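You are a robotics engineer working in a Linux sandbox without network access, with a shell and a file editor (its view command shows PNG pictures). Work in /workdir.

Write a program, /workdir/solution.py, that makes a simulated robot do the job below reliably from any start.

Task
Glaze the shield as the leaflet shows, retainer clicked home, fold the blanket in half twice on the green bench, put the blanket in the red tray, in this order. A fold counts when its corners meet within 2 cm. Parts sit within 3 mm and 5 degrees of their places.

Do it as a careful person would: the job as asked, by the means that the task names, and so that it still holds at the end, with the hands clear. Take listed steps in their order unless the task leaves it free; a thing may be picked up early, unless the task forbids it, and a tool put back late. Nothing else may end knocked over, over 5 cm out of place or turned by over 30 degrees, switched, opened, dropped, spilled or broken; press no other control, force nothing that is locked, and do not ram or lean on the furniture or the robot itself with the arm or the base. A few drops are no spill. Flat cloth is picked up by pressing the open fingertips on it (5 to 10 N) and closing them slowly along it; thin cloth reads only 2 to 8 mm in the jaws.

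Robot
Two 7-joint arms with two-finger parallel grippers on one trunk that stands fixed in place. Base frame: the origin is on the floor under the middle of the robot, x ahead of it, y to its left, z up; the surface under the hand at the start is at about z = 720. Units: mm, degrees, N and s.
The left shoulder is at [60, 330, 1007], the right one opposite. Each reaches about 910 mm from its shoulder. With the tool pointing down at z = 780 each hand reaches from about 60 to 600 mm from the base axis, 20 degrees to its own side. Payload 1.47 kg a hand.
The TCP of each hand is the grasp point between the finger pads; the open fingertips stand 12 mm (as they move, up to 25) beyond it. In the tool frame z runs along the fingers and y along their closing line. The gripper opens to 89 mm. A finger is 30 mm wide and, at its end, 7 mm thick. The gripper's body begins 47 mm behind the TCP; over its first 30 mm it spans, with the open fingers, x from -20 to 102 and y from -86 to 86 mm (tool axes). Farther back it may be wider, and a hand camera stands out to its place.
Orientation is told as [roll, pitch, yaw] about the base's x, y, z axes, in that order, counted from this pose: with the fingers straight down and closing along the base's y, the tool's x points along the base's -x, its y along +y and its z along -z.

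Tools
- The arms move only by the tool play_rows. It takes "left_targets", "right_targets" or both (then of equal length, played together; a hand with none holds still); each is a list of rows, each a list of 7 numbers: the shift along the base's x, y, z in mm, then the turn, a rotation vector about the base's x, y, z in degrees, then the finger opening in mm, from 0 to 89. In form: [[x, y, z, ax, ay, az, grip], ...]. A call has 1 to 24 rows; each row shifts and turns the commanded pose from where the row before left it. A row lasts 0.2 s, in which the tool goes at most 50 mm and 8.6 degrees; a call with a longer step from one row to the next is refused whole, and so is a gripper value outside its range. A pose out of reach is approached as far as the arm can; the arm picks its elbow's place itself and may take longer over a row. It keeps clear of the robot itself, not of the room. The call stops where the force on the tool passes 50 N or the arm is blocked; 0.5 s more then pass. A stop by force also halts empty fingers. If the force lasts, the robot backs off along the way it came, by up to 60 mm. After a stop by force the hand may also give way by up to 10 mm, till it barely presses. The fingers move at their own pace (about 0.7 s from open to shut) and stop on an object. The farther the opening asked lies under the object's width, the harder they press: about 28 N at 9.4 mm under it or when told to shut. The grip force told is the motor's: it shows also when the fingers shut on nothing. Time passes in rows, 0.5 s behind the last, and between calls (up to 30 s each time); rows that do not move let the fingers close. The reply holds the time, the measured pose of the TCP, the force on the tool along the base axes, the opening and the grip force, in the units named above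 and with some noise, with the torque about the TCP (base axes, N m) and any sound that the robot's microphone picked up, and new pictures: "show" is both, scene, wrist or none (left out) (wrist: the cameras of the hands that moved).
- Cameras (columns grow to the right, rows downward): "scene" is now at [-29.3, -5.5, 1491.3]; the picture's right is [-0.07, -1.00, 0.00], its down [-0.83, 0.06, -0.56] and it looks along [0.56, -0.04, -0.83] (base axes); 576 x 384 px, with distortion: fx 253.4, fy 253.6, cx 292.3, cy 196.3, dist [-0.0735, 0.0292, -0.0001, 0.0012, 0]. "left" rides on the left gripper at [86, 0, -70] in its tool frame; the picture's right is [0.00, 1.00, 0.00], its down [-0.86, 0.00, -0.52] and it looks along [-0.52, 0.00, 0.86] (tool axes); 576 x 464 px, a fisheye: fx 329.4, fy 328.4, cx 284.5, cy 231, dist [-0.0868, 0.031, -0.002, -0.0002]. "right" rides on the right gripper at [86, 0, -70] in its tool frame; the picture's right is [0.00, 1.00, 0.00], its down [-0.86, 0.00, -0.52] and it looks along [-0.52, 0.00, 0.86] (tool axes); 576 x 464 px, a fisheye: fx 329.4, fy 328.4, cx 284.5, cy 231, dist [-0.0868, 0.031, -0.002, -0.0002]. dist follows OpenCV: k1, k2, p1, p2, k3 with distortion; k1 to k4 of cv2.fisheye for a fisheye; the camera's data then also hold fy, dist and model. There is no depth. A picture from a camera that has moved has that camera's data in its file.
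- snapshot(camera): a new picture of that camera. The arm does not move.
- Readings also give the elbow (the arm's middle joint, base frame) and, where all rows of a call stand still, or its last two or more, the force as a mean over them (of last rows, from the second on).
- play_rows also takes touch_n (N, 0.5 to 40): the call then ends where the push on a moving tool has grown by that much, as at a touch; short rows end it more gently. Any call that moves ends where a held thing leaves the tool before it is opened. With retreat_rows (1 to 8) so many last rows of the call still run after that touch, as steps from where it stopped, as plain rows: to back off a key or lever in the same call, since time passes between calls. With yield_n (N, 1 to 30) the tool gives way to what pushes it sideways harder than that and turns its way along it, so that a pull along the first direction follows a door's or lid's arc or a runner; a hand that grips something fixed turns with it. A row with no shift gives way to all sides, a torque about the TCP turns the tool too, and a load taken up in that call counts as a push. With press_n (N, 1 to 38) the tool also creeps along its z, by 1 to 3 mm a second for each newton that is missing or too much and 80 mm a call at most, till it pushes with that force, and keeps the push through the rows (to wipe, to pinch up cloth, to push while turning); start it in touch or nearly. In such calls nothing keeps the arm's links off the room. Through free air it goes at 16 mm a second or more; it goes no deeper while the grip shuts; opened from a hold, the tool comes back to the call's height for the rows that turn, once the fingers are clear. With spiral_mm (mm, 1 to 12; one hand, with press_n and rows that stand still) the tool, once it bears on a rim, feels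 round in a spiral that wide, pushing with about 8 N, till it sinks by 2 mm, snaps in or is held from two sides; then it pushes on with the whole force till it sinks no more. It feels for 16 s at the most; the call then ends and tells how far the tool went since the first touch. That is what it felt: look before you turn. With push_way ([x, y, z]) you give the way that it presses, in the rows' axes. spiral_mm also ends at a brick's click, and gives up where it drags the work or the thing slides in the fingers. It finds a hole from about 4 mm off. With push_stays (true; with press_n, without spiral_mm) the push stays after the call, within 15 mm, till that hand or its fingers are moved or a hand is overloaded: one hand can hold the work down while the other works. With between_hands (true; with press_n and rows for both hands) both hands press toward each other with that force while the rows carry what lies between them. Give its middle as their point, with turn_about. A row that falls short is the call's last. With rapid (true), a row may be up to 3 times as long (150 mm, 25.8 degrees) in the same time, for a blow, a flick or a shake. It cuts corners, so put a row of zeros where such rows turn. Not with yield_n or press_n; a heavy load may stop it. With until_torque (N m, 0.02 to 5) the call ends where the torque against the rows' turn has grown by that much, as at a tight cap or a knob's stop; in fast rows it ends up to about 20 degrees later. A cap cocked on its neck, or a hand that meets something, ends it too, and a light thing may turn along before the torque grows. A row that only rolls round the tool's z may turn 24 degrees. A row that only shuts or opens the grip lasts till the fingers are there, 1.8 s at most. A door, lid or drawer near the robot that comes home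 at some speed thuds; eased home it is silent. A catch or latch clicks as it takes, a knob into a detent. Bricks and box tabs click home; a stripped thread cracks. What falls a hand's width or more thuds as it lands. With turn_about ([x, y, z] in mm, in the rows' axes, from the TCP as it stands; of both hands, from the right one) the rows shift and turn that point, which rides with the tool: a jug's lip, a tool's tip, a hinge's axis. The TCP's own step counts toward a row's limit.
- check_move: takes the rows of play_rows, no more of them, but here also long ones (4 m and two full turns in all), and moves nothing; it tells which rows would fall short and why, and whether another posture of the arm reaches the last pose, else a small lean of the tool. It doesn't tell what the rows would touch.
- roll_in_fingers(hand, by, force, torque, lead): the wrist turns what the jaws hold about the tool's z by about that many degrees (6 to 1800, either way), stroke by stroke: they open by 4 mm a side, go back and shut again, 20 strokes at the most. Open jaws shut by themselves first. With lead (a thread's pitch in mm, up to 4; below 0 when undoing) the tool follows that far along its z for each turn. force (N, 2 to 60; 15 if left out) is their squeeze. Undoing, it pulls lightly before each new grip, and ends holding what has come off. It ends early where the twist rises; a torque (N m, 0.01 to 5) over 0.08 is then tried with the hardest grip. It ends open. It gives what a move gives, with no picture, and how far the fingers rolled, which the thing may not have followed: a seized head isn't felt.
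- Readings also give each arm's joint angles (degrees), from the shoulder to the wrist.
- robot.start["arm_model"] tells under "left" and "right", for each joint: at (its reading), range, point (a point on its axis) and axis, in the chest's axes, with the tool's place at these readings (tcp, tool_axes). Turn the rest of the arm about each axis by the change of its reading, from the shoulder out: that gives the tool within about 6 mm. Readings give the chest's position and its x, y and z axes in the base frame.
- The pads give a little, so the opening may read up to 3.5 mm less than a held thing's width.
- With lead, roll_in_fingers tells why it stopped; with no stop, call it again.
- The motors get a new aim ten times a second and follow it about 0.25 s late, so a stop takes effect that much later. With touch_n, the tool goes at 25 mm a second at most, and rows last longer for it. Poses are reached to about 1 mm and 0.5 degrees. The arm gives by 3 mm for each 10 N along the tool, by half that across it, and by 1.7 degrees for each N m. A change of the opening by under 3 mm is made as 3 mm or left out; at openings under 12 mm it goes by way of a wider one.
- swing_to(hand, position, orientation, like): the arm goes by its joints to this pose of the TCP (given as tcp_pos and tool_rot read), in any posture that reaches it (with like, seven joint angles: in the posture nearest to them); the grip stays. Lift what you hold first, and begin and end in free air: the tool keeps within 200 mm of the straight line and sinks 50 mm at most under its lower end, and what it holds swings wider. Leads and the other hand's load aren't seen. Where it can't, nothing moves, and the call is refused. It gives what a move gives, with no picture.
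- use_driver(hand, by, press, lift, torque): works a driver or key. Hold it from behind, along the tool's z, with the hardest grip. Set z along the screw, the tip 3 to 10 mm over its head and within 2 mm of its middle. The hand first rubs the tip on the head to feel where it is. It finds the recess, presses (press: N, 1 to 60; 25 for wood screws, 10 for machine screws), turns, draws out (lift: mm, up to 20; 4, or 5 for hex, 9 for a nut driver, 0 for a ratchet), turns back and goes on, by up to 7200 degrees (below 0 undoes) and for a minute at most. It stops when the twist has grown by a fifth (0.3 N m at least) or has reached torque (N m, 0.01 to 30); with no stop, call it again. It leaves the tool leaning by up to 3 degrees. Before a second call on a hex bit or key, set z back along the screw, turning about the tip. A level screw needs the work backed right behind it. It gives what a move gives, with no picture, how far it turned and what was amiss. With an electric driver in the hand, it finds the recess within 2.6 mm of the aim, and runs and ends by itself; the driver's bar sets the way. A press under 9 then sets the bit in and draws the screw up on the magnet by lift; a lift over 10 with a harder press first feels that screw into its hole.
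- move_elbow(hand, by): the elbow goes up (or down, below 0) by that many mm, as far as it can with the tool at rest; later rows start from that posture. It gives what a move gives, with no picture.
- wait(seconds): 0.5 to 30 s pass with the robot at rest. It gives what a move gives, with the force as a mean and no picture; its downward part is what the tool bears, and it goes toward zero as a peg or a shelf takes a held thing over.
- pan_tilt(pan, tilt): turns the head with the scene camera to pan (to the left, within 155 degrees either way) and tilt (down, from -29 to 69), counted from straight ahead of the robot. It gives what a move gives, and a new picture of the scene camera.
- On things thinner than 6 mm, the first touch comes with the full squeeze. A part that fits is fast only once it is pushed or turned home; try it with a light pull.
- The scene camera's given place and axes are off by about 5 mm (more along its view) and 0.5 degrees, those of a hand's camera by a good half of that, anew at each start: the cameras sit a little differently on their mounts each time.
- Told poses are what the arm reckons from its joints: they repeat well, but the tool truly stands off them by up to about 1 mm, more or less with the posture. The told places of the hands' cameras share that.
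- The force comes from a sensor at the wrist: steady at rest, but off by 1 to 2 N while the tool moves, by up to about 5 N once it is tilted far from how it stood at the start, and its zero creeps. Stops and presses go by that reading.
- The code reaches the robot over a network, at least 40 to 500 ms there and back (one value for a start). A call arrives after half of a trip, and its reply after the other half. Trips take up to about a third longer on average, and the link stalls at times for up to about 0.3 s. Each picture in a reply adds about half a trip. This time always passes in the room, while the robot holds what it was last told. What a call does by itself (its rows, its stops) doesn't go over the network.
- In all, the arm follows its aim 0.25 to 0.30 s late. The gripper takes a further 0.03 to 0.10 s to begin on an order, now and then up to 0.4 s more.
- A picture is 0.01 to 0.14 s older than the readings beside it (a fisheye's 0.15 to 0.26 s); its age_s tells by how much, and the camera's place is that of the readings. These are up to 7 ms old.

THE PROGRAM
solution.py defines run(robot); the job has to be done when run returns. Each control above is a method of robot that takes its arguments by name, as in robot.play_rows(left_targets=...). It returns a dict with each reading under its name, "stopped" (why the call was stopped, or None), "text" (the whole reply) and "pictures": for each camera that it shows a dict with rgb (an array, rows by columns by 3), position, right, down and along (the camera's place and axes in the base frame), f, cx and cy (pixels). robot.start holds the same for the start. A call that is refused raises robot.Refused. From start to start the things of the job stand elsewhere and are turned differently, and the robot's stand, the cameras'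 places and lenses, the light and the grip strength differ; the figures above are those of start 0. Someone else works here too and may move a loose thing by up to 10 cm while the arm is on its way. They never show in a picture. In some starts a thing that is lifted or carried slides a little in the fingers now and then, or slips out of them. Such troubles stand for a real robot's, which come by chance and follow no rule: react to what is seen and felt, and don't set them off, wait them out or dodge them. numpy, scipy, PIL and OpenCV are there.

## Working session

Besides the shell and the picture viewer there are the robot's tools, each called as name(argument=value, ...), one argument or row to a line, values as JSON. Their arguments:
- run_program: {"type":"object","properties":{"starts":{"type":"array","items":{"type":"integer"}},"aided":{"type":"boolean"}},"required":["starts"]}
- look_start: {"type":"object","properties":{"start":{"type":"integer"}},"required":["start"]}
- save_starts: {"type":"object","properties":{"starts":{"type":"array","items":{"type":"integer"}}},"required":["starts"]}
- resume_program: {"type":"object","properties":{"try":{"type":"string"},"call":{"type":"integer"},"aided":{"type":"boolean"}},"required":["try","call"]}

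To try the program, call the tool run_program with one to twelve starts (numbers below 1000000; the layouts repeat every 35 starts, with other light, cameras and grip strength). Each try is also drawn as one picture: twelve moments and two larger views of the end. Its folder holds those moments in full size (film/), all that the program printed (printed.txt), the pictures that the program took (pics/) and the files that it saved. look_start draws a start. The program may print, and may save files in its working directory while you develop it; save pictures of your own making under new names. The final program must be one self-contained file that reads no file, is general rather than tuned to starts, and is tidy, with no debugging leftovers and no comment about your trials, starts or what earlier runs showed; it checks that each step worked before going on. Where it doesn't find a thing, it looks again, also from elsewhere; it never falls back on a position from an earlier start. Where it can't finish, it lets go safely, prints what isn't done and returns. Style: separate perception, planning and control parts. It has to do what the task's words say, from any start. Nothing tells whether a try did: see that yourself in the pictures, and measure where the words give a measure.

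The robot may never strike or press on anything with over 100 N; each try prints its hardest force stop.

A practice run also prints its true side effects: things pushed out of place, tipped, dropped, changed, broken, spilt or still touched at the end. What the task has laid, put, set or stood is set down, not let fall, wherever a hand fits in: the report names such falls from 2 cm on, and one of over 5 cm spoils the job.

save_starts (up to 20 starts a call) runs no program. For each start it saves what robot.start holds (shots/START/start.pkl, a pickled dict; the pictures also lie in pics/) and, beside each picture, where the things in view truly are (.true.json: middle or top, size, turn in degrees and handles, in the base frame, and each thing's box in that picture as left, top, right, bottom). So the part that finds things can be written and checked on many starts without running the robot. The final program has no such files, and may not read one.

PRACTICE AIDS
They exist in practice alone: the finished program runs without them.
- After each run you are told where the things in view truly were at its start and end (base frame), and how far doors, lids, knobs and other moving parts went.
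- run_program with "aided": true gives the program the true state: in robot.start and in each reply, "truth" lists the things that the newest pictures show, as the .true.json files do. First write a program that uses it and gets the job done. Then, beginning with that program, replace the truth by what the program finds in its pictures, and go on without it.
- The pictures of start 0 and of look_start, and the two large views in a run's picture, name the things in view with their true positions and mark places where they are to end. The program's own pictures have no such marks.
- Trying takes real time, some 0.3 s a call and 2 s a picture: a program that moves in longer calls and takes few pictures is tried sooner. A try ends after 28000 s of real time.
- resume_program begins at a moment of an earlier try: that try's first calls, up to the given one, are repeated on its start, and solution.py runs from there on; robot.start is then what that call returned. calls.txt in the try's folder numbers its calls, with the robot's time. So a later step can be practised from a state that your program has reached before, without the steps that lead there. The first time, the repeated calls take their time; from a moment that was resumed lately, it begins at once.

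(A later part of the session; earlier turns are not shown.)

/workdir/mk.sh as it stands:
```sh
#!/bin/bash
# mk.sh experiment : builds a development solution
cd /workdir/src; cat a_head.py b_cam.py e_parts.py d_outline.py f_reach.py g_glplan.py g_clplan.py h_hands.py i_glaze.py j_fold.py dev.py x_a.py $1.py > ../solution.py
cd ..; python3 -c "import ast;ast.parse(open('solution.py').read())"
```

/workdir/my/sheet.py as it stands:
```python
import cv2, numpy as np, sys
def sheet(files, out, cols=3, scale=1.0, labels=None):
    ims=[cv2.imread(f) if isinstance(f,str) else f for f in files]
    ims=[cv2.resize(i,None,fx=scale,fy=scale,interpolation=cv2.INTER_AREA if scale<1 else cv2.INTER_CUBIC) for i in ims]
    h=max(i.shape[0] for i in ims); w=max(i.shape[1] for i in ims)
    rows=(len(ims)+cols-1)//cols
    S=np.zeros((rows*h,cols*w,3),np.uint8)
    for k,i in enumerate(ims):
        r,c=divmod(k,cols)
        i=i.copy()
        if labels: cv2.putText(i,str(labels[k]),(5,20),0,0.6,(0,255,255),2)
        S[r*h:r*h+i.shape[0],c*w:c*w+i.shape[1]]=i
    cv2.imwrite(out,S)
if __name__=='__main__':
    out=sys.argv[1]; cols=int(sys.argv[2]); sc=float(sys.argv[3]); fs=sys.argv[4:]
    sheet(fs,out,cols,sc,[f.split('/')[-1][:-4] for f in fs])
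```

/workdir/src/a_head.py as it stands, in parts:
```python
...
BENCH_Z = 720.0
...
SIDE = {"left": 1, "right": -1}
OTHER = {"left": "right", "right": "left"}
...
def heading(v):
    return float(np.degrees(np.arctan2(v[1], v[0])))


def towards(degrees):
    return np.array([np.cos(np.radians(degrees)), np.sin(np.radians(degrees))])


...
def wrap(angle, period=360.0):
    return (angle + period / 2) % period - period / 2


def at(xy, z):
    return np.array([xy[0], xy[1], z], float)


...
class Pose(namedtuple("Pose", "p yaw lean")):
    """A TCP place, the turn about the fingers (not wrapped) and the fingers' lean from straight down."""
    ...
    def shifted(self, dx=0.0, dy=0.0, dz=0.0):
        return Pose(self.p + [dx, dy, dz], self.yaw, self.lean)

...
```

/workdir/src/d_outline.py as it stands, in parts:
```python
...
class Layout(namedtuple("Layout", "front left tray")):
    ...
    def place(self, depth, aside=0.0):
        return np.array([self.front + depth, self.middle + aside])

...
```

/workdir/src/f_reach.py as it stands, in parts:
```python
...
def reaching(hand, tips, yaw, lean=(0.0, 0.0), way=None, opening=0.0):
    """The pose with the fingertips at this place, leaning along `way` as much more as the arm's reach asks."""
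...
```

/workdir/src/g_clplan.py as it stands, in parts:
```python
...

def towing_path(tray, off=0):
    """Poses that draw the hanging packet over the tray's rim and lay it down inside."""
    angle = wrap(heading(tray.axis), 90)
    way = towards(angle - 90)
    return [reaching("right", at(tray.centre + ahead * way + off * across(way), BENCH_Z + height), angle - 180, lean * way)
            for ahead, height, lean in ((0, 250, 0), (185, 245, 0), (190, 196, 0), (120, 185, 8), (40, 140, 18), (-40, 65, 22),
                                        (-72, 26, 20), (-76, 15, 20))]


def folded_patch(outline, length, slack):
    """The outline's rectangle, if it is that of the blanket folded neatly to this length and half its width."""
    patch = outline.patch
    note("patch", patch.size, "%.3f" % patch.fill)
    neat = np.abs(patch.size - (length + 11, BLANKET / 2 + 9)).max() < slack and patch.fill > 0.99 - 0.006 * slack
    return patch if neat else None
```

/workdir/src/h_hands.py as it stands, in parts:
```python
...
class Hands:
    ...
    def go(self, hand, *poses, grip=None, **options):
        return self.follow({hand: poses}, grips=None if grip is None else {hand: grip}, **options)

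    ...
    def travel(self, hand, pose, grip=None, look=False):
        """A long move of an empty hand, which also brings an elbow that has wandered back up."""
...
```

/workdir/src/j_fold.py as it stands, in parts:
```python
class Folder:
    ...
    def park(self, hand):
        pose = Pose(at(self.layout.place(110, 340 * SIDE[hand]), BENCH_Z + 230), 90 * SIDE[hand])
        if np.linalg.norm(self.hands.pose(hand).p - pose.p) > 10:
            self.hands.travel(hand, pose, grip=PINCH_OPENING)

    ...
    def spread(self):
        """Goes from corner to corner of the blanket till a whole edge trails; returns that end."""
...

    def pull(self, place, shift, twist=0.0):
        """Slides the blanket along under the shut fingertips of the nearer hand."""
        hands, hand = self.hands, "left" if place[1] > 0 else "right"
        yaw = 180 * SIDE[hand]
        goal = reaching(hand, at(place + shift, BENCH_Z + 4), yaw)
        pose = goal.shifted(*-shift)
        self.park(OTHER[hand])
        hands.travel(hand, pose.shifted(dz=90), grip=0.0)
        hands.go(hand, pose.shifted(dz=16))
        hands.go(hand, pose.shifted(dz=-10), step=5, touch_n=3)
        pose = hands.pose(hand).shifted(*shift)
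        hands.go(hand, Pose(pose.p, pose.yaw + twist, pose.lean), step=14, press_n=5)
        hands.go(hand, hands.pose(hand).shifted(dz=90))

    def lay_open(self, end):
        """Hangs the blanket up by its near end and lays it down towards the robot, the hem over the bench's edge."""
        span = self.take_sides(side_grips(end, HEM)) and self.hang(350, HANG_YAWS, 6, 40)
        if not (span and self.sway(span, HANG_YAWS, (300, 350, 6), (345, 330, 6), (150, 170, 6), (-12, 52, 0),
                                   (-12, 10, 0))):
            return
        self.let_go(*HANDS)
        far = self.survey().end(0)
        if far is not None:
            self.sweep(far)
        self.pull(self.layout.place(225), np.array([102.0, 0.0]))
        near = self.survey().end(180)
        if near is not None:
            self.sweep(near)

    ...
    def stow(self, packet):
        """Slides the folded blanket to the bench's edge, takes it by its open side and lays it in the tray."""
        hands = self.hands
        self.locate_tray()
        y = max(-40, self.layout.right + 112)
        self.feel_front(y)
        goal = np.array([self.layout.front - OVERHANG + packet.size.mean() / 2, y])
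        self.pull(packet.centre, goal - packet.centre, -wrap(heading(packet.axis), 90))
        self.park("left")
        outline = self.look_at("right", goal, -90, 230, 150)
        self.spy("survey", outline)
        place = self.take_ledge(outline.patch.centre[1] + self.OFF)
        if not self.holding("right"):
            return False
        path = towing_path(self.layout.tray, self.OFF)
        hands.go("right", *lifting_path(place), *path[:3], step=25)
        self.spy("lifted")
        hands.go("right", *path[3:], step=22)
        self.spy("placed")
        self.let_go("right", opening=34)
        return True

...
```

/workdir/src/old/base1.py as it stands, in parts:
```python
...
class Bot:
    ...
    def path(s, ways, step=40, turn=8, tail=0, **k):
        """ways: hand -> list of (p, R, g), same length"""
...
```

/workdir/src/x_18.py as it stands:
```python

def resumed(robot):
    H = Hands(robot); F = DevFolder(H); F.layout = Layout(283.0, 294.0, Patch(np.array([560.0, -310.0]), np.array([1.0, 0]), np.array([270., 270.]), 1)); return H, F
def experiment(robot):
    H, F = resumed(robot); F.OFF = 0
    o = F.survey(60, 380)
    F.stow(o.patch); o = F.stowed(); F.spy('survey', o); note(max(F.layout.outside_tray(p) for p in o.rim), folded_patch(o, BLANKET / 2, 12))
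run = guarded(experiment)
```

```bash
cd /workdir; python3 my/sheet.py my/a.png 3 0.9 runs/022_start3/v/018_right.png runs/022_start3/v/021_right.png runs/022_start3/v/023_right.png runs/022_start3/v/021_scene.png runs/022_start3/v/023_scene.png runs/022_start3/v/026_right.png
```

```text
(no output)
```

View /workdir/my/a.png

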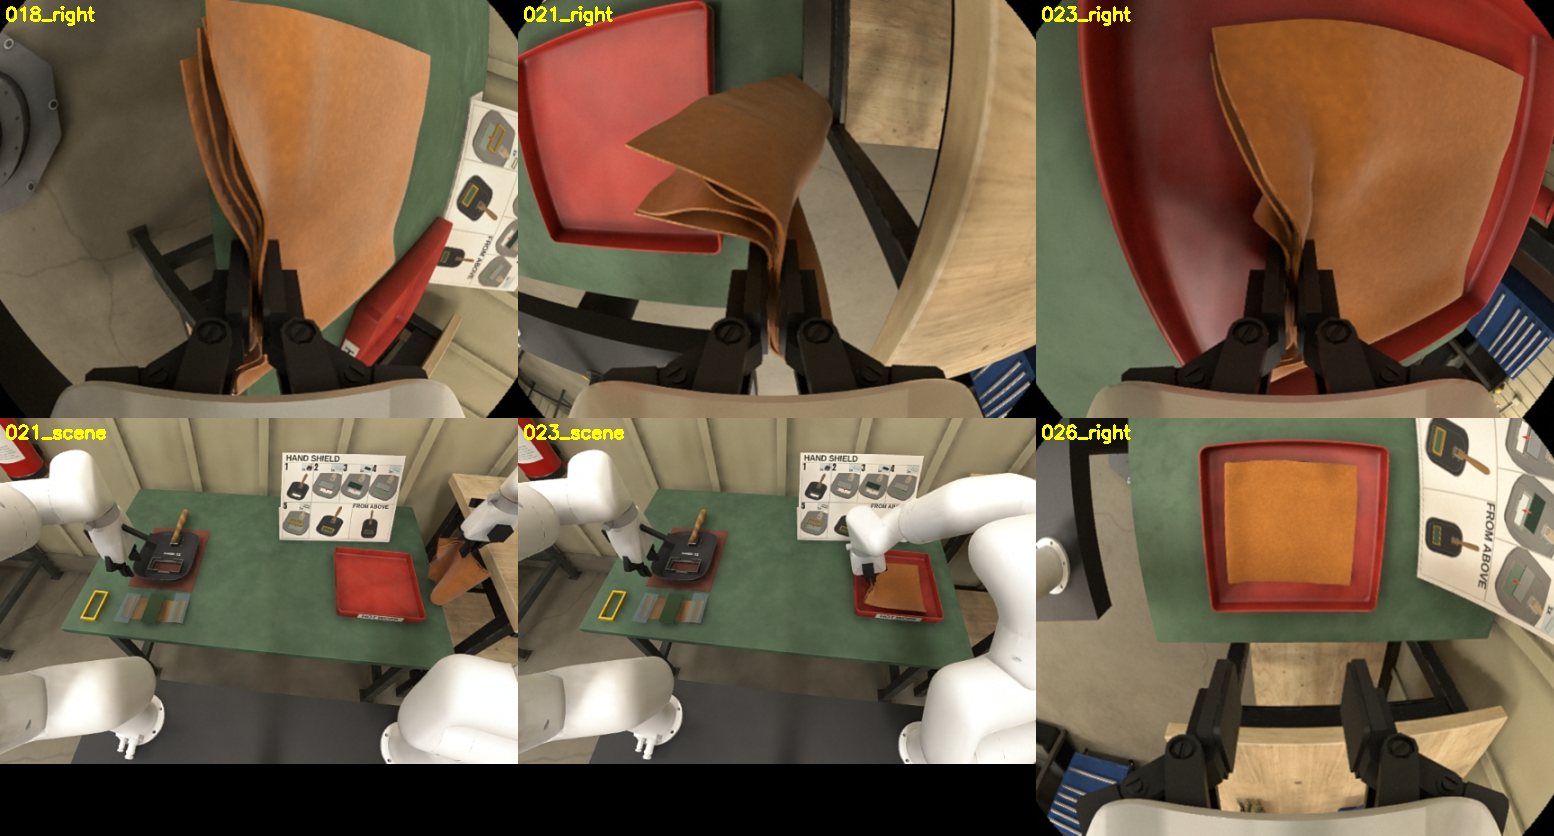

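```bash
cd /workdir; python3 - <<'EOF'
import re
s=open('src/g_clplan.py').read()
a=s.index('def towing_path'); b=s.index('def folded_patch')
s=s[:a]+'''def towing_path(tray, off=0):
    """Poses that draw the hanging packet over the tray's rim and lay it down inside, its hollow side up."""
    angle = wrap(heading(tray.axis), 90)
    way = towards(angle + 90)
    return [reaching("right", at(tray.centre + ahead * way + off * towards(angle), BENCH_Z + height), angle - 180, lean * way)
            for ahead, height, lean in ((185, 245, 0), (190, 196, 0), (120, 185, 8), (40, 140, 18), (-40, 65, 22),
                                        (-72, 26, 20), (-76, 15, 20))]


'''+s[b:]
open('src/g_clplan.py','w').write(s)
s=open('src/j_fold.py').read()
s=s.replace('*path[:3], step=25)','*path[:2], step=25)').replace('hands.go("right", *path[3:], step=22)','hands.go("right", *path[2:], step=22)')
open('src/j_fold.py','w').write(s)
EOF
sed -i 's/F.OFF = 0/F.OFF = 30/' src/x_18.py; ./mk.sh x_18
```

```text
(no output)
```

resume_program(
  try="016_start3",
  call=112,
  aided=true,
)

```text
start 3: the program ran to its end; ended at 323 s after 26 calls; force stops 0; side effects: none; picture: runs/023_start3/film.png
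truly, at the start (base frame, mm): cover lens middle [397.0, 322.0, 733.0], turned 0.0 degrees; cover lens middle [378.0, 491.0, 733.0], turned -3.0 degrees; filter lens middle [385.0, 405.0, 733.0], turned 0.0 degrees; lens retainer middle [469.0, 208.0, 726.0], turned -16.0 degrees; blanket middle [582.0, -11.0, 739.0], its own corners [[601.0, 52.0, 721.0], [700.0, -44.0, 724.0], [485.0, -77.0, 721.0], [461.0, 114.0, 721.0]], 32% lying open; green bench top [645.0, 80.0, 720.0], turned -90.0 degrees; blanket tray top [560.0, -310.0, 724.0], turned -90.0 degrees; hand shield middle [656.0, 415.0, 744.0], turned -90.0 degrees; red tray middle [560.0, -310.0, 737.0], turned -90.0 degrees
truly, at the end (base frame, mm): cover lens middle [397.0, 322.0, 733.0], turned 0.0 degrees; cover lens middle [378.0, 491.0, 733.0], turned -3.0 degrees; filter lens middle [385.0, 405.0, 733.0], turned 0.0 degrees; lens retainer middle [376.0, 605.0, 726.0], turned 0.0 degrees; blanket middle [574.0, -315.0, 731.0], its own corners [[644.0, -419.0, 730.0], [636.0, -417.0, 736.0], [651.0, -425.0, 725.0], [649.0, -421.0, 730.0]], 21% lying open; green bench top [645.0, 80.0, 720.0], turned -90.0 degrees; blanket tray top [560.0, -310.0, 724.0], turned -90.0 degrees; hand shield middle [656.0, 415.0, 744.0], turned -90.0 degrees; red tray middle [560.0, -310.0, 737.0], turned -90.0 degrees; leaflet middle [852.0, -173.0, 853.0], turned -85.0 degrees
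```

```bash
cd /workdir; R=runs/023_start3; cat $R/log.txt; grep -E "^#|cloth" $R/calls.log | tail -16 | cut -c1-200; ls $R/v | grep png | tr '\n' ' '
```

```text
## survey call 1 t 268.60 w 9 [[415, 81, 721], [412, 72, 721], [412, 90, 726], [416, 85, 721]] [9, 18, 6, 4, 9, 13] [207.  205.5] 0.96
face 285.69 283.00
## survey call 14 t 294.60 w 58 [[269, 59, 721], [268, 50, 716], [266, 68, 726], [271, 63, 721]] [9, 18, 7, 4, 9, 13] [210. 210.] 0.96
ledge 4.40 [ 33.  16.  36. 147. -90.  44.  59.]
## gripped call 18 t 303.60 w 84 [[268, 59, 735], [263, 47, 729], [268, 66, 746], [268, 62, 735]] [13, 19, 4, 3, 7, 15]
## lifted call 21 t 311.20 w 124 [[646, -119, 928], [639, -111, 929], [652, -137, 935], [651, -131, 927]] [10, 29, 6, 13, 18, 23] [393. 400. 927.] [ 582. -122.  913.]
## placed call 23 t 316.80 w 160 [[641, -391, 759], [635, -381, 760], [650, -416, 749], [647, -408, 750]] [11, 38, 8, 18, 26, 29] [393. 400. 927.] [ 584. -388.  735.]
## survey call 26 t 323.10 w 179 [[644, -419, 730], [636, -417, 736], [651, -425, 725], [649, -421, 730]] [8, 17, 4, 5, 9, 13] [205.4 200.2] 0.78
patch [205.4 200.2] 0.780
-21.25 None
#18 play_rows {'show': 'both'} t=303.6 w=84(+6)
#19 play_rows {} t=309.4 w=115(+31)
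    cloth [[646, -122, 952], [639, -115, 953], [652, -140, 959], [651, -133, 951]] 0.07 960.0
#20 play_rows {} t=310.4 w=119(+4)
    cloth [[646, -119, 928], [639, -111, 929], [653, -135, 935], [651, -129, 927]] 0.07 936.0
#21 play_rows {'show': 'both'} t=311.2 w=125(+6)
    cloth [[646, -119, 928], [639, -111, 929], [652, -137, 935], [651, -131, 927]] 0.07 936.0
#22 play_rows {} t=315.9 w=153(+28)
    cloth [[642, -391, 759], [636, -381, 760], [651, -416, 748], [647, -408, 749]] 0.19 762.0
#23 play_rows {'show': 'both'} t=316.8 w=160(+7)
    cloth [[641, -391, 759], [635, -381, 760], [650, -416, 749], [647, -408, 750]] 0.19 762.0
#24 play_rows {} t=318.4 w=169(+9)
    cloth [[642, -417, 737], [639, -410, 747], [650, -424, 733], [647, -418, 736]] 0.2 768.0
#25 play_rows {} t=320.9 w=175(+7)
    cloth [[644, -419, 730], [636, -417, 736], [651, -425, 725], [649, -421, 730]] 0.21 761.0
#26 play_rows {'rapid': True, 'show': 'wrist'} t=323.1 w=180(+4)
001_left.png 003_right.png 014_right.png 018_left.png 018_right.png 018_scene.png 021_left.png 021_right.png 021_scene.png 023_left.png 023_right.png 023_scene.png 026_right.png 
```

```bash
cd /workdir; R=runs/023_start3; python3 my/sheet.py my/a.png 3 0.9 $R/v/018_right.png $R/v/021_right.png $R/v/023_right.png $R/v/021_scene.png $R/v/023_scene.png $R/v/026_right.png
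```

```text
(no output)
```

View /workdir/my/a.png

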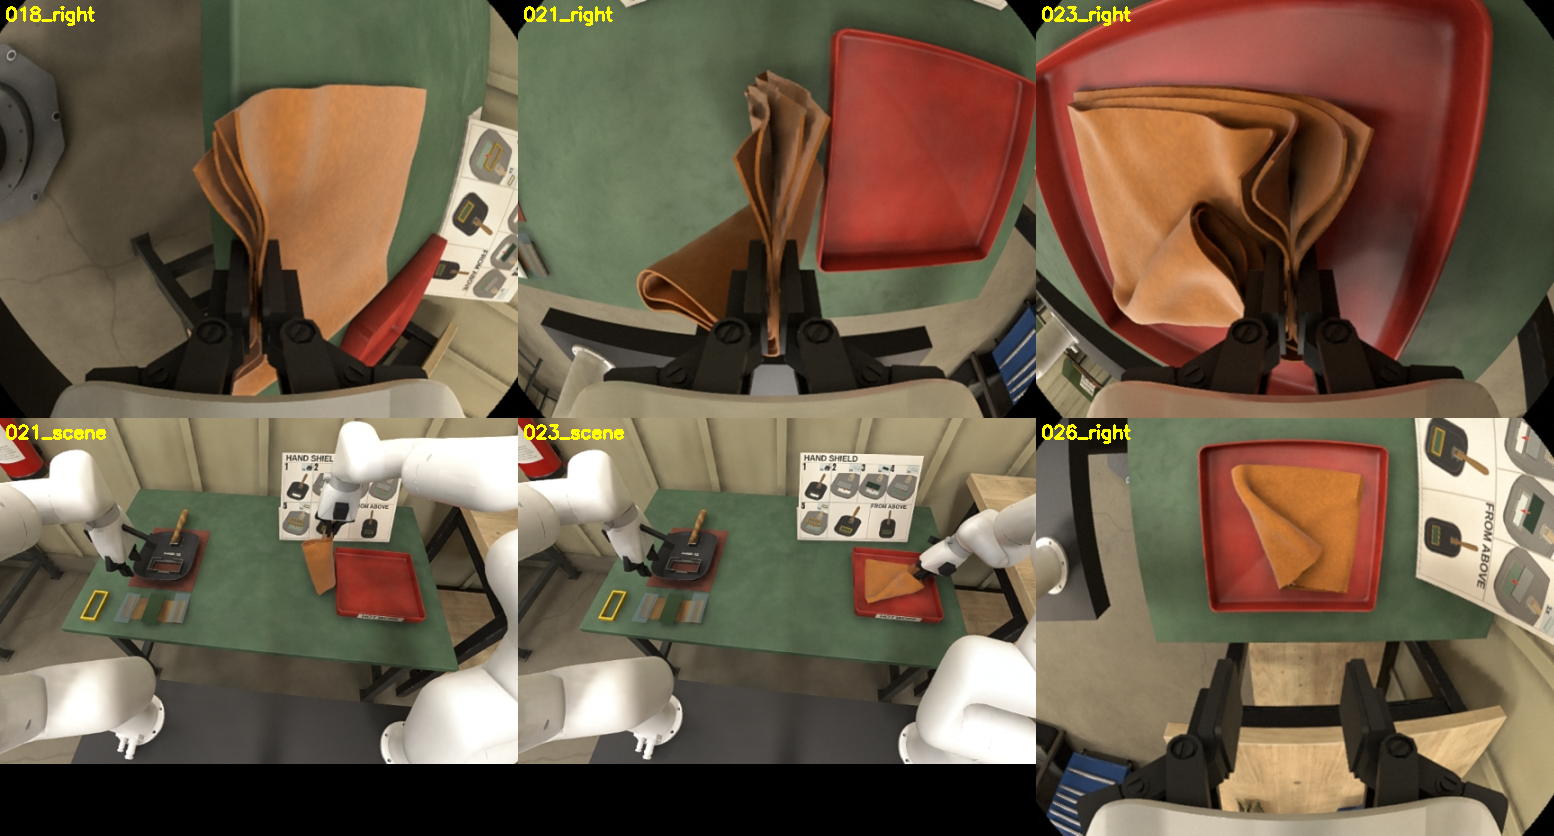

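```bash
cd /workdir; python3 - <<'EOF'
s=open('src/j_fold.py').read()
a=s.index('    def pull(self'); b=s.index('    def lay_open')
s=s[:a]+'''    def pull(self, place, shift, twist=0.0):
        """Slides the blanket along under the fingertips of the nearer hand; to turn it, they are spread."""
        hands, hand = self.hands, "left" if place[1] > 0 else "right"
        opening = 70.0 * bool(twist)
        goal = reaching(hand, at(place + shift, BENCH_Z + 4), 180 * SIDE[hand] - twist / 2, opening=opening)
        pose = goal.shifted(*-shift)
        self.park(OTHER[hand])
        hands.travel(hand, pose.shifted(dz=90), grip=opening)
        hands.go(hand, pose.shifted(dz=16))
        hands.go(hand, pose.shifted(dz=-10), step=5, touch_n=3)
        pose = hands.pose(hand).shifted(*shift)
        hands.go(hand, Pose(pose.p, pose.yaw + twist, pose.lean), step=14, twist=6, press_n=5)
        hands.go(hand, hands.pose(hand).shifted(dz=90))

'''+s[b:]
s=s.replace("-wrap(heading(packet.axis), 90))","-90 - wrap(heading(packet.axis), 90))")
open('src/j_fold.py','w').write(s)
EOF
sed -i 's/F.OFF = 30/F.OFF = 0/' src/x_18.py; ./mk.sh x_18
```

```text
(no output)
```

resume_program(
  try="016_start3",
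  call=112,
  aided=true,
)

```text
start 3: the program ran to its end; ended at 331 s after 27 calls; force stops 0; side effects: none; picture: runs/024_start3/film.png
truly, at the start (base frame, mm): cover lens middle [397.0, 322.0, 733.0], turned 0.0 degrees; cover lens middle [378.0, 491.0, 733.0], turned -3.0 degrees; filter lens middle [385.0, 405.0, 733.0], turned 0.0 degrees; lens retainer middle [469.0, 208.0, 726.0], turned -16.0 degrees; blanket middle [582.0, -11.0, 739.0], its own corners [[601.0, 52.0, 721.0], [700.0, -44.0, 724.0], [485.0, -77.0, 721.0], [461.0, 114.0, 721.0]], 32% lying open; green bench top [645.0, 80.0, 720.0], turned -90.0 degrees; blanket tray top [560.0, -310.0, 724.0], turned -90.0 degrees; hand shield middle [656.0, 415.0, 744.0], turned -90.0 degrees; red tray middle [560.0, -310.0, 737.0], turned -90.0 degrees
truly, at the end (base frame, mm): cover lens middle [397.0, 322.0, 733.0], turned 0.0 degrees; cover lens middle [378.0, 491.0, 733.0], turned -3.0 degrees; filter lens middle [385.0, 405.0, 733.0], turned 0.0 degrees; lens retainer middle [376.0, 605.0, 726.0], turned 0.0 degrees; blanket middle [556.0, -313.0, 728.0], its own corners [[648.0, -216.0, 727.0], [648.0, -218.0, 730.0], [651.0, -221.0, 725.0], [642.0, -215.0, 726.0]], 25% lying open; green bench top [645.0, 80.0, 720.0], turned -90.0 degrees; blanket tray top [560.0, -310.0, 724.0], turned -90.0 degrees; hand shield middle [656.0, 415.0, 744.0], turned -90.0 degrees; red tray middle [560.0, -310.0, 737.0], turned -90.0 degrees; leaflet middle [852.0, -173.0, 853.0], turned -85.0 degrees
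```

```bash
cd /workdir; R=runs/024_start3; cat $R/log.txt; grep -E "^#|cloth" $R/calls.log | tail -32 | cut -c1-200; python3 my/sheet.py my/a.png 3 0.9 $R/v/014_right.png $R/v/018_right.png $R/v/021_right.png $R/v/023_right.png $R/v/021_scene.png $R/v/026_right.png
```

```text
## survey call 1 t 268.60 w 9 [[415, 81, 721], [412, 72, 721], [412, 90, 726], [416, 85, 721]] [9, 18, 6, 4, 9, 13] [207.  205.5] 0.96
face 285.89 283.00
## survey call 14 t 295.40 w 87 [[460, 61, 721], [451, 63, 721], [468, 64, 726], [464, 59, 721]] [9, 17, 6, 4, 8, 13] [208.8 207.3] 0.95
ledge 8.40 [ 55.  10.  12. 153. -92.  36.  62.]
## gripped call 18 t 309.00 w 167 [[456, 61, 722], [447, 63, 721], [459, 62, 728], [458, 59, 723]] [9, 12, 3, 2, 3, 11]
## lifted call 21 t 317.30 w 216 [[617, -101, 726], [612, -80, 732], [619, -126, 728], [620, -118, 728]] [21, 46, 8, 17, 25, 38] [393. 400. 927.] [ 556. -122.  916.]
## placed call 23 t 322.80 w 250 [[648, -215, 727], [648, -217, 730], [651, -221, 725], [642, -214, 726]] [2, 5, 11, 6, 6, 6] [393. 400. 927.] [ 555. -387.  736.]
## survey call 27 t 330.60 w 271 [[648, -216, 727], [648, -218, 730], [651, -221, 725], [642, -215, 726]] [2, 4, 10, 6, 5, 6] [206.2 202.5] 0.98
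patch [206.2 202.5] 0.979
-25.00 Patch(centre=array([ 547.7, -318.1]), axis=array([0., 1.]), size=array([206.2, 202.5]), fill=np.float64(0.978601115322186))
#6 play_rows {'touch_n': 2} t=279.1 w=30(+3)
#7 play_rows {} t=281.1 w=35(+4)
#8 swing_to {'hand': 'right'} t=283.8 w=38(+3)
#9 play_rows {'rapid': True} t=284.6 w=39(+1)
#10 play_rows {} t=285.7 w=41(+2)
#11 play_rows {'touch_n': 3} t=287.4 w=47(+7)
    cloth [[415, 82, 721], [413, 73, 721], [412, 90, 727], [417, 86, 722]] 0.27 738.0
#12 play_rows {'press_n': 5} t=291.6 w=76(+29)
    cloth [[460, 61, 722], [450, 63, 721], [467, 64, 727], [463, 60, 722]] 0.25 738.0
#13 play_rows {} t=292.8 w=82(+6)
    cloth [[460, 61, 721], [451, 63, 721], [468, 64, 726], [464, 59, 721]] 0.26 737.0
#14 play_rows {'rapid': True, 'show': 'wrist'} t=295.4 w=88(+5)
#15 play_rows {'rapid': True} t=296.8 w=90(+2)
#16 play_rows {} t=300.3 w=99(+9)
#17 play_rows {} t=308.1 w=159(+59)
    cloth [[456, 61, 722], [447, 63, 721], [459, 62, 728], [458, 59, 723]] 0.25 739.0
#18 play_rows {'show': 'both'} t=309.0 w=168(+9)
#19 play_rows {} t=314.8 w=204(+36)
    cloth [[612, -94, 751], [608, -74, 758], [617, -119, 752], [618, -111, 752]] 0.07 958.0
#20 play_rows {} t=315.6 w=207(+3)
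    cloth [[608, -95, 725], [604, -73, 733], [616, -123, 728], [616, -115, 727]] 0.07 934.0
#21 play_rows {'show': 'both'} t=317.3 w=217(+10)
    cloth [[617, -101, 726], [612, -80, 732], [619, -126, 728], [620, -118, 728]] 0.07 934.0
#22 play_rows {} t=322.0 w=244(+27)
    cloth [[648, -215, 727], [648, -217, 730], [651, -221, 725], [642, -214, 726]] 0.24 754.0
#23 play_rows {'show': 'both'} t=322.8 w=251(+7)
#24 play_rows {} t=325.3 w=261(+11)
    cloth [[648, -216, 727], [648, -218, 729], [651, -221, 725], [642, -214, 726]] 0.25 747.0
#25 play_rows {} t=327.0 w=266(+4)
    cloth [[648, -216, 727], [648, -218, 730], [651, -221, 725], [642, -215, 726]] 0.25 739.0
#26 swing_to {'hand': 'right'} t=329.2 w=268(+2)
#27 play_rows {'rapid': True, 'show': 'wrist'} t=330.6 w=271(+3)[ WARN:0@0.112] global loadsave.cpp:275 findDecoder imread_('runs/024_start3/v/026_right.png'): can't open/read file: check file path/integrity
Traceback (most recent call last):
  File "/workdir/my/sheet.py", line 16, in <module>
    sheet(fs,out,cols,sc,[f.split('/')[-1][:-4] for f in fs])
    ~~~~~^^^^^^^^^^^^^^^^^^^^^^^^^^^^^^^^^^^^^^^^^^^^^^^^^^^^
  File "/workdir/my/sheet.py", line 4, in sheet
    ims=[cv2.resize(i,None,fx=scale,fy=scale,interpolation=cv2.INTER_AREA if scale<1 else cv2.INTER_CUBIC) for i in ims]
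         ~~~~~~~~~~^^^^^^^^^^^^^^^^^^^^^^^^^^^^^^^^^^^^^^^^^^^^^^^^^^^^^^^^^^^^^^^^^^^^^^^^^^^^^^^^^^^^^^^
cv2.error: OpenCV(4.12.0) /io/opencv/modules/imgproc/src/resize.cpp:4208: error: (-215:Assertion failed) !ssize.empty() in function 'resize'
```

View /workdir/my/a.png

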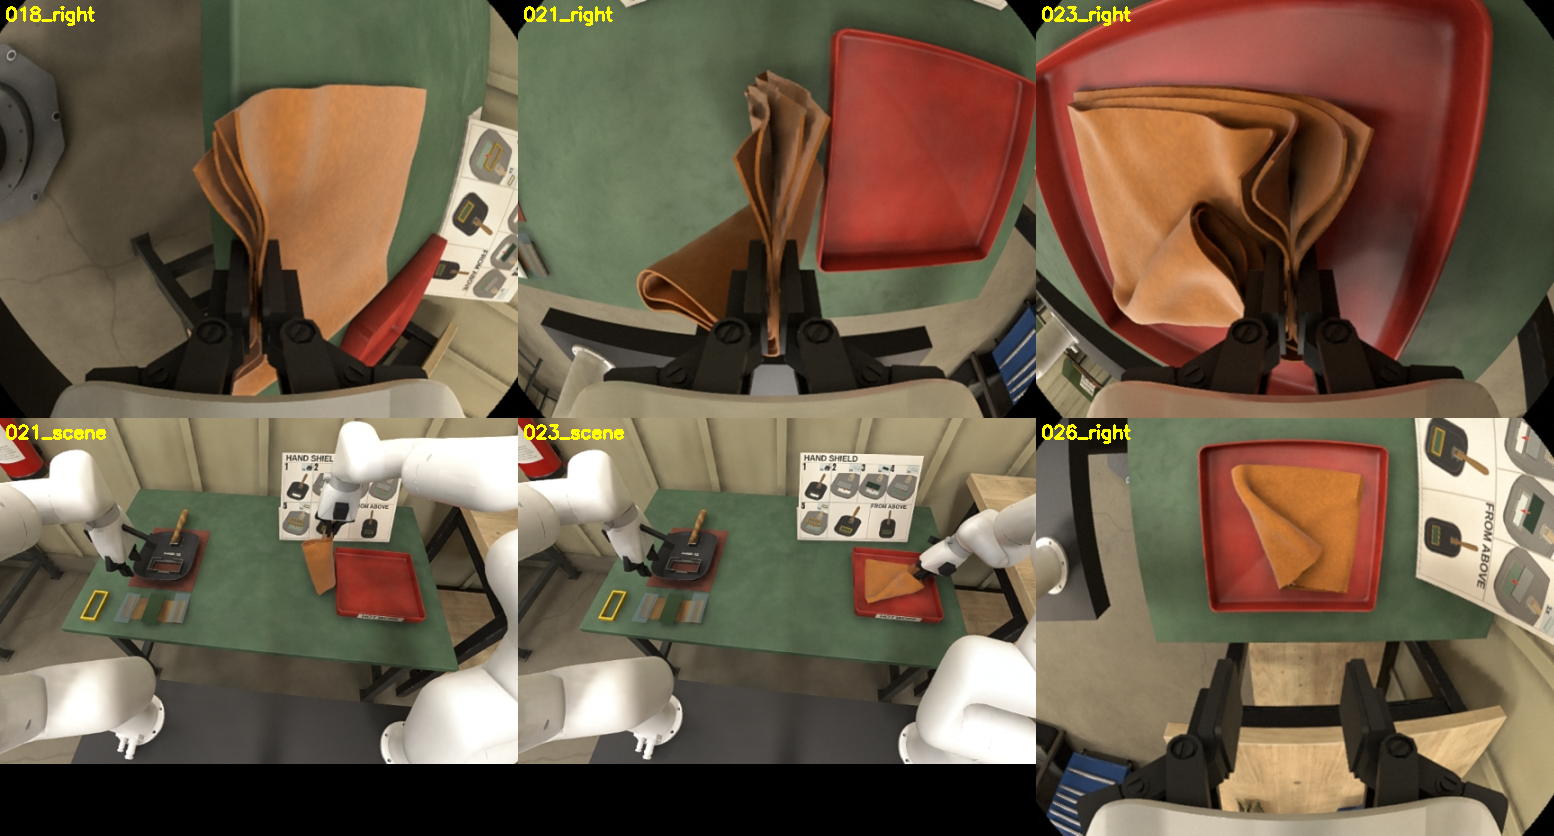

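```bash
cd /workdir; R=runs/024_start3; python3 my/sheet.py my/a.png 3 0.8 $R/v/014_right.png $R/v/018_right.png $R/v/021_right.png $R/v/023_right.png $R/v/021_scene.png $R/v/027_right.png; grep -A3 -E "^#1[5-7] " $R/calls.log | cut -c1-220
```

```text
#15 play_rows {'rapid': True} t=296.8 w=90(+2)
    r n=2 p[266.7, -41.0, 846.6] r[38.1, 0.1, -89.9] F[0.6, -0.3, -1.5] w80.0/0.0 q[ 58 -14  10 159 -63  37  32]
#16 play_rows {} t=300.3 w=99(+9)
    r n=14 p[305.5, -40.4, 760.4] r[37.9, 0.0, -90.0] F[0.0, 0.3, -1.0] w80.0/0.1 q[ 52   9   8 151 -92  33  56]
#17 play_rows {} t=308.1 w=159(+59)
    r n=10 p[270.4, -39.9, 745.2] r[38.0, 0.1, -90.0] F[0.7, 0.1, 0.7] w8.4/6.5 q[ 55  10  12 153 -92  36  62]
    cloth [[456, 61, 722], [447, 63, 721], [459, 62, 728], [458, 59, 723]] 0.25 739.0
#18 play_rows {'show': 'both'} t=309.0 w=168(+9)
```

View /workdir/my/a.png

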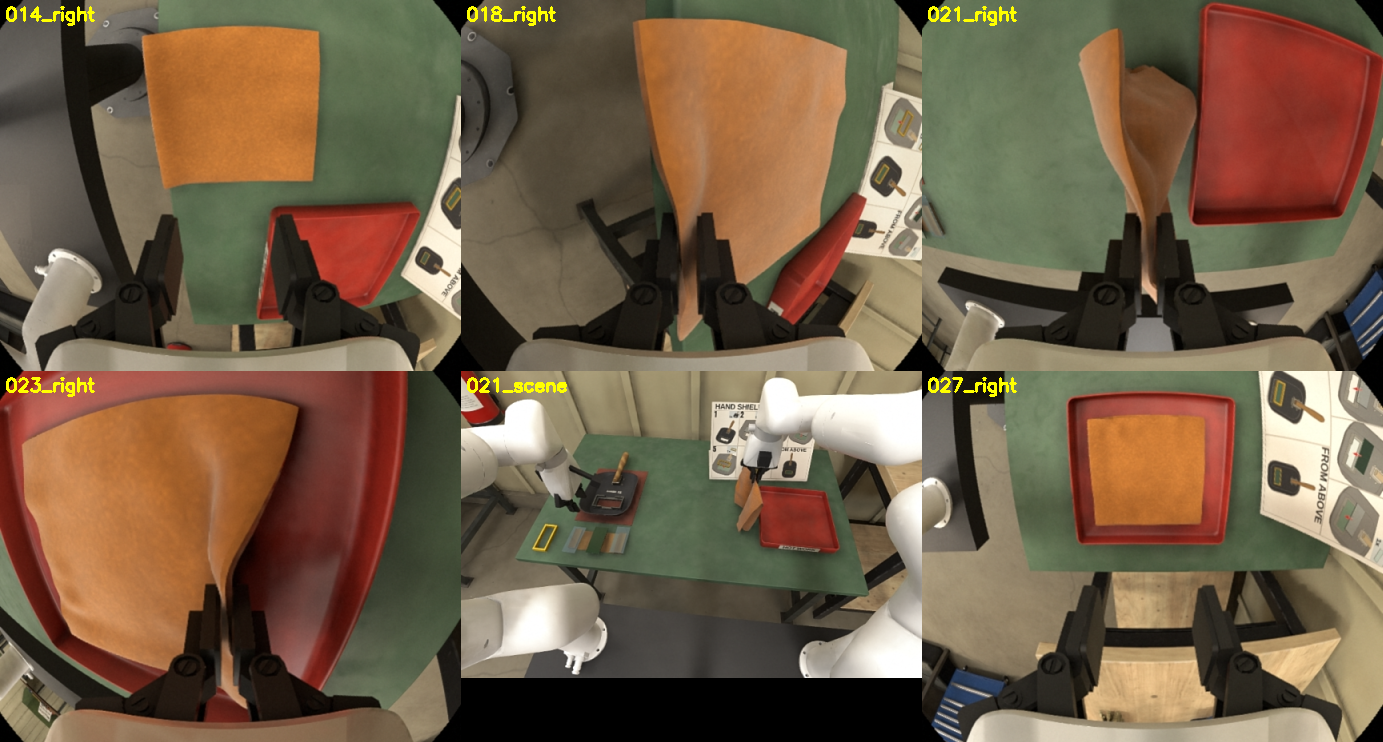

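```bash
cd /workdir; python3 - <<'EOF'
s=open('src/g_clplan.py').read()
a=s.index('def towing_path'); b=s.index('def folded_patch')
s=s[:a]+'''def towing_path(tray):
    """Poses that draw the hanging packet over the tray's right rim and lay it down inside."""
    angle = wrap(heading(tray.axis), 90)
    way = towards(angle - 90)
    return [reaching("right", at(tray.centre + ahead * way, BENCH_Z + height), angle - 180, lean * way)
            for ahead, height, lean in ((0, 255, 0), (185, 250, 0), (190, 200, 0), (120, 187, 8), (40, 140, 18),
                                        (-40, 65, 24), (-70, 26, 28), (-74, 15, 28))]


'''+s[b:]
open('src/g_clplan.py','w').write(s)
s=open('src/j_fold.py').read()
s=s.replace('*path[:2], step=25)','*path[:3], step=25)').replace('hands.go("right", *path[2:], step=22)','hands.go("right", *path[3:], step=22)').replace('towing_path(self.layout.tray, self.OFF)','towing_path(self.layout.tray)').replace(' + self.OFF','').replace('    OFF = 0\n','')
open('src/j_fold.py','w').write(s)
EOF
./mk.sh x_18
```

```text
(no output)
```

resume_program(
  try="016_start3",
  call=112,
  aided=true,
)

```text
start 3: the program ran to its end; ended at 331 s after 26 calls; force stops 0; side effects: none; picture: runs/025_start3/film.png
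truly, at the start (base frame, mm): cover lens middle [397.0, 322.0, 733.0], turned 0.0 degrees; cover lens middle [378.0, 491.0, 733.0], turned -3.0 degrees; filter lens middle [385.0, 405.0, 733.0], turned 0.0 degrees; lens retainer middle [469.0, 208.0, 726.0], turned -16.0 degrees; blanket middle [582.0, -11.0, 739.0], its own corners [[601.0, 52.0, 721.0], [700.0, -44.0, 724.0], [485.0, -77.0, 721.0], [461.0, 114.0, 721.0]], 32% lying open; green bench top [645.0, 80.0, 720.0], turned -90.0 degrees; blanket tray top [560.0, -310.0, 724.0], turned -90.0 degrees; hand shield middle [656.0, 415.0, 744.0], turned -90.0 degrees; red tray middle [560.0, -310.0, 737.0], turned -90.0 degrees
truly, at the end (base frame, mm): cover lens middle [397.0, 322.0, 733.0], turned 0.0 degrees; cover lens middle [378.0, 491.0, 733.0], turned -3.0 degrees; filter lens middle [385.0, 405.0, 733.0], turned 0.0 degrees; lens retainer middle [376.0, 605.0, 726.0], turned 0.0 degrees; blanket middle [557.0, -315.0, 728.0], its own corners [[649.0, -410.0, 726.0], [654.0, -400.0, 725.0], [644.0, -413.0, 732.0], [643.0, -414.0, 727.0]], 25% lying open; green bench top [645.0, 80.0, 720.0], turned -90.0 degrees; blanket tray top [560.0, -310.0, 724.0], turned -90.0 degrees; hand shield middle [656.0, 415.0, 744.0], turned -90.0 degrees; red tray middle [560.0, -310.0, 737.0], turned -90.0 degrees; leaflet middle [852.0, -173.0, 853.0], turned -85.0 degrees
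```

```bash
cd /workdir; R=runs/025_start3; cat $R/log.txt; grep -E "^#|cloth" $R/calls.log | tail -22 | cut -c1-200; python3 my/sheet.py my/a.png 3 0.7 $(ls $R/v/*_right.png | tail -4) $(ls $R/v/*_scene.png | tail -2)
```

```text
## survey call 1 t 268.60 w 8 [[415, 81, 721], [412, 72, 721], [412, 90, 726], [416, 85, 721]] [9, 18, 6, 4, 9, 13] [207.  205.5] 0.96
face 285.63 283.00
## survey call 14 t 296.00 w 87 [[460, 58, 721], [451, 61, 721], [468, 61, 726], [464, 57, 721]] [9, 17, 5, 4, 8, 13] [208.7 207.8] 0.95
ledge 8.40 [ 55.  10.  11. 153. -92.  36.  62.]
## gripped call 18 t 310.40 w 147 [[456, 58, 722], [447, 60, 721], [459, 59, 727], [459, 56, 722]] [9, 12, 3, 3, 3, 12]
## lifted call 21 t 320.00 w 195 [[619, -488, 732], [622, -464, 740], [620, -516, 735], [623, -507, 734]] [24, 52, 9, 19, 28, 43] [393. 399. 927.] [ 554. -503.  920.]
## placed call 23 t 325.50 w 227 [[649, -410, 726], [654, -400, 725], [644, -413, 733], [643, -414, 727]] [11, 16, 1, 7, 5, 17] [393. 399. 927.] [ 553. -239.  735.]
## survey call 26 t 331.20 w 242 [[649, -410, 726], [654, -400, 725], [644, -413, 732], [643, -414, 727]] [11, 16, 1, 7, 5, 17] [206.7 205.9] 0.96
patch [206.7 205.9] 0.957
-23.75 Patch(centre=array([ 546.5, -316.5]), axis=array([-1.,  0.]), size=array([206.7, 205.9]), fill=np.float64(0.9573801626938935))
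#13 play_rows {} t=293.4 w=81(+6)
    cloth [[460, 58, 721], [451, 61, 721], [468, 61, 726], [464, 57, 721]] 0.25 738.0
#14 play_rows {'rapid': True, 'show': 'wrist'} t=296.0 w=87(+6)
#15 play_rows {'rapid': True} t=297.5 w=89(+2)
#16 play_rows {} t=300.9 w=97(+8)
#17 play_rows {} t=308.8 w=137(+40)
    cloth [[456, 58, 722], [447, 60, 721], [459, 59, 728], [459, 56, 722]] 0.25 743.0
#18 play_rows {'show': 'both'} t=310.4 w=147(+10)
    cloth [[456, 58, 722], [447, 60, 721], [459, 59, 727], [459, 56, 722]] 0.25 743.0
#19 play_rows {} t=316.1 w=178(+31)
    cloth [[617, -290, 785], [616, -264, 791], [616, -314, 790], [618, -306, 788]] 0.07 991.0
#20 play_rows {} t=319.1 w=189(+11)
    cloth [[621, -496, 732], [621, -468, 739], [621, -522, 736], [623, -513, 735]] 0.07 940.0
#21 play_rows {'show': 'both'} t=320.0 w=195(+6)
    cloth [[619, -488, 732], [622, -464, 740], [620, -516, 735], [623, -507, 734]] 0.07 940.0
#22 play_rows {} t=324.6 w=221(+25)
    cloth [[649, -410, 726], [654, -400, 725], [644, -413, 733], [643, -414, 727]] 0.24 754.0
#23 play_rows {'show': 'both'} t=325.5 w=227(+6)
#24 play_rows {} t=327.2 w=234(+7)
    cloth [[649, -410, 726], [654, -400, 725], [644, -413, 732], [643, -414, 727]] 0.25 743.0
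#25 play_rows {} t=329.0 w=238(+4)
#26 play_rows {'rapid': True, 'show': 'wrist'} t=331.2 w=243(+4)
```

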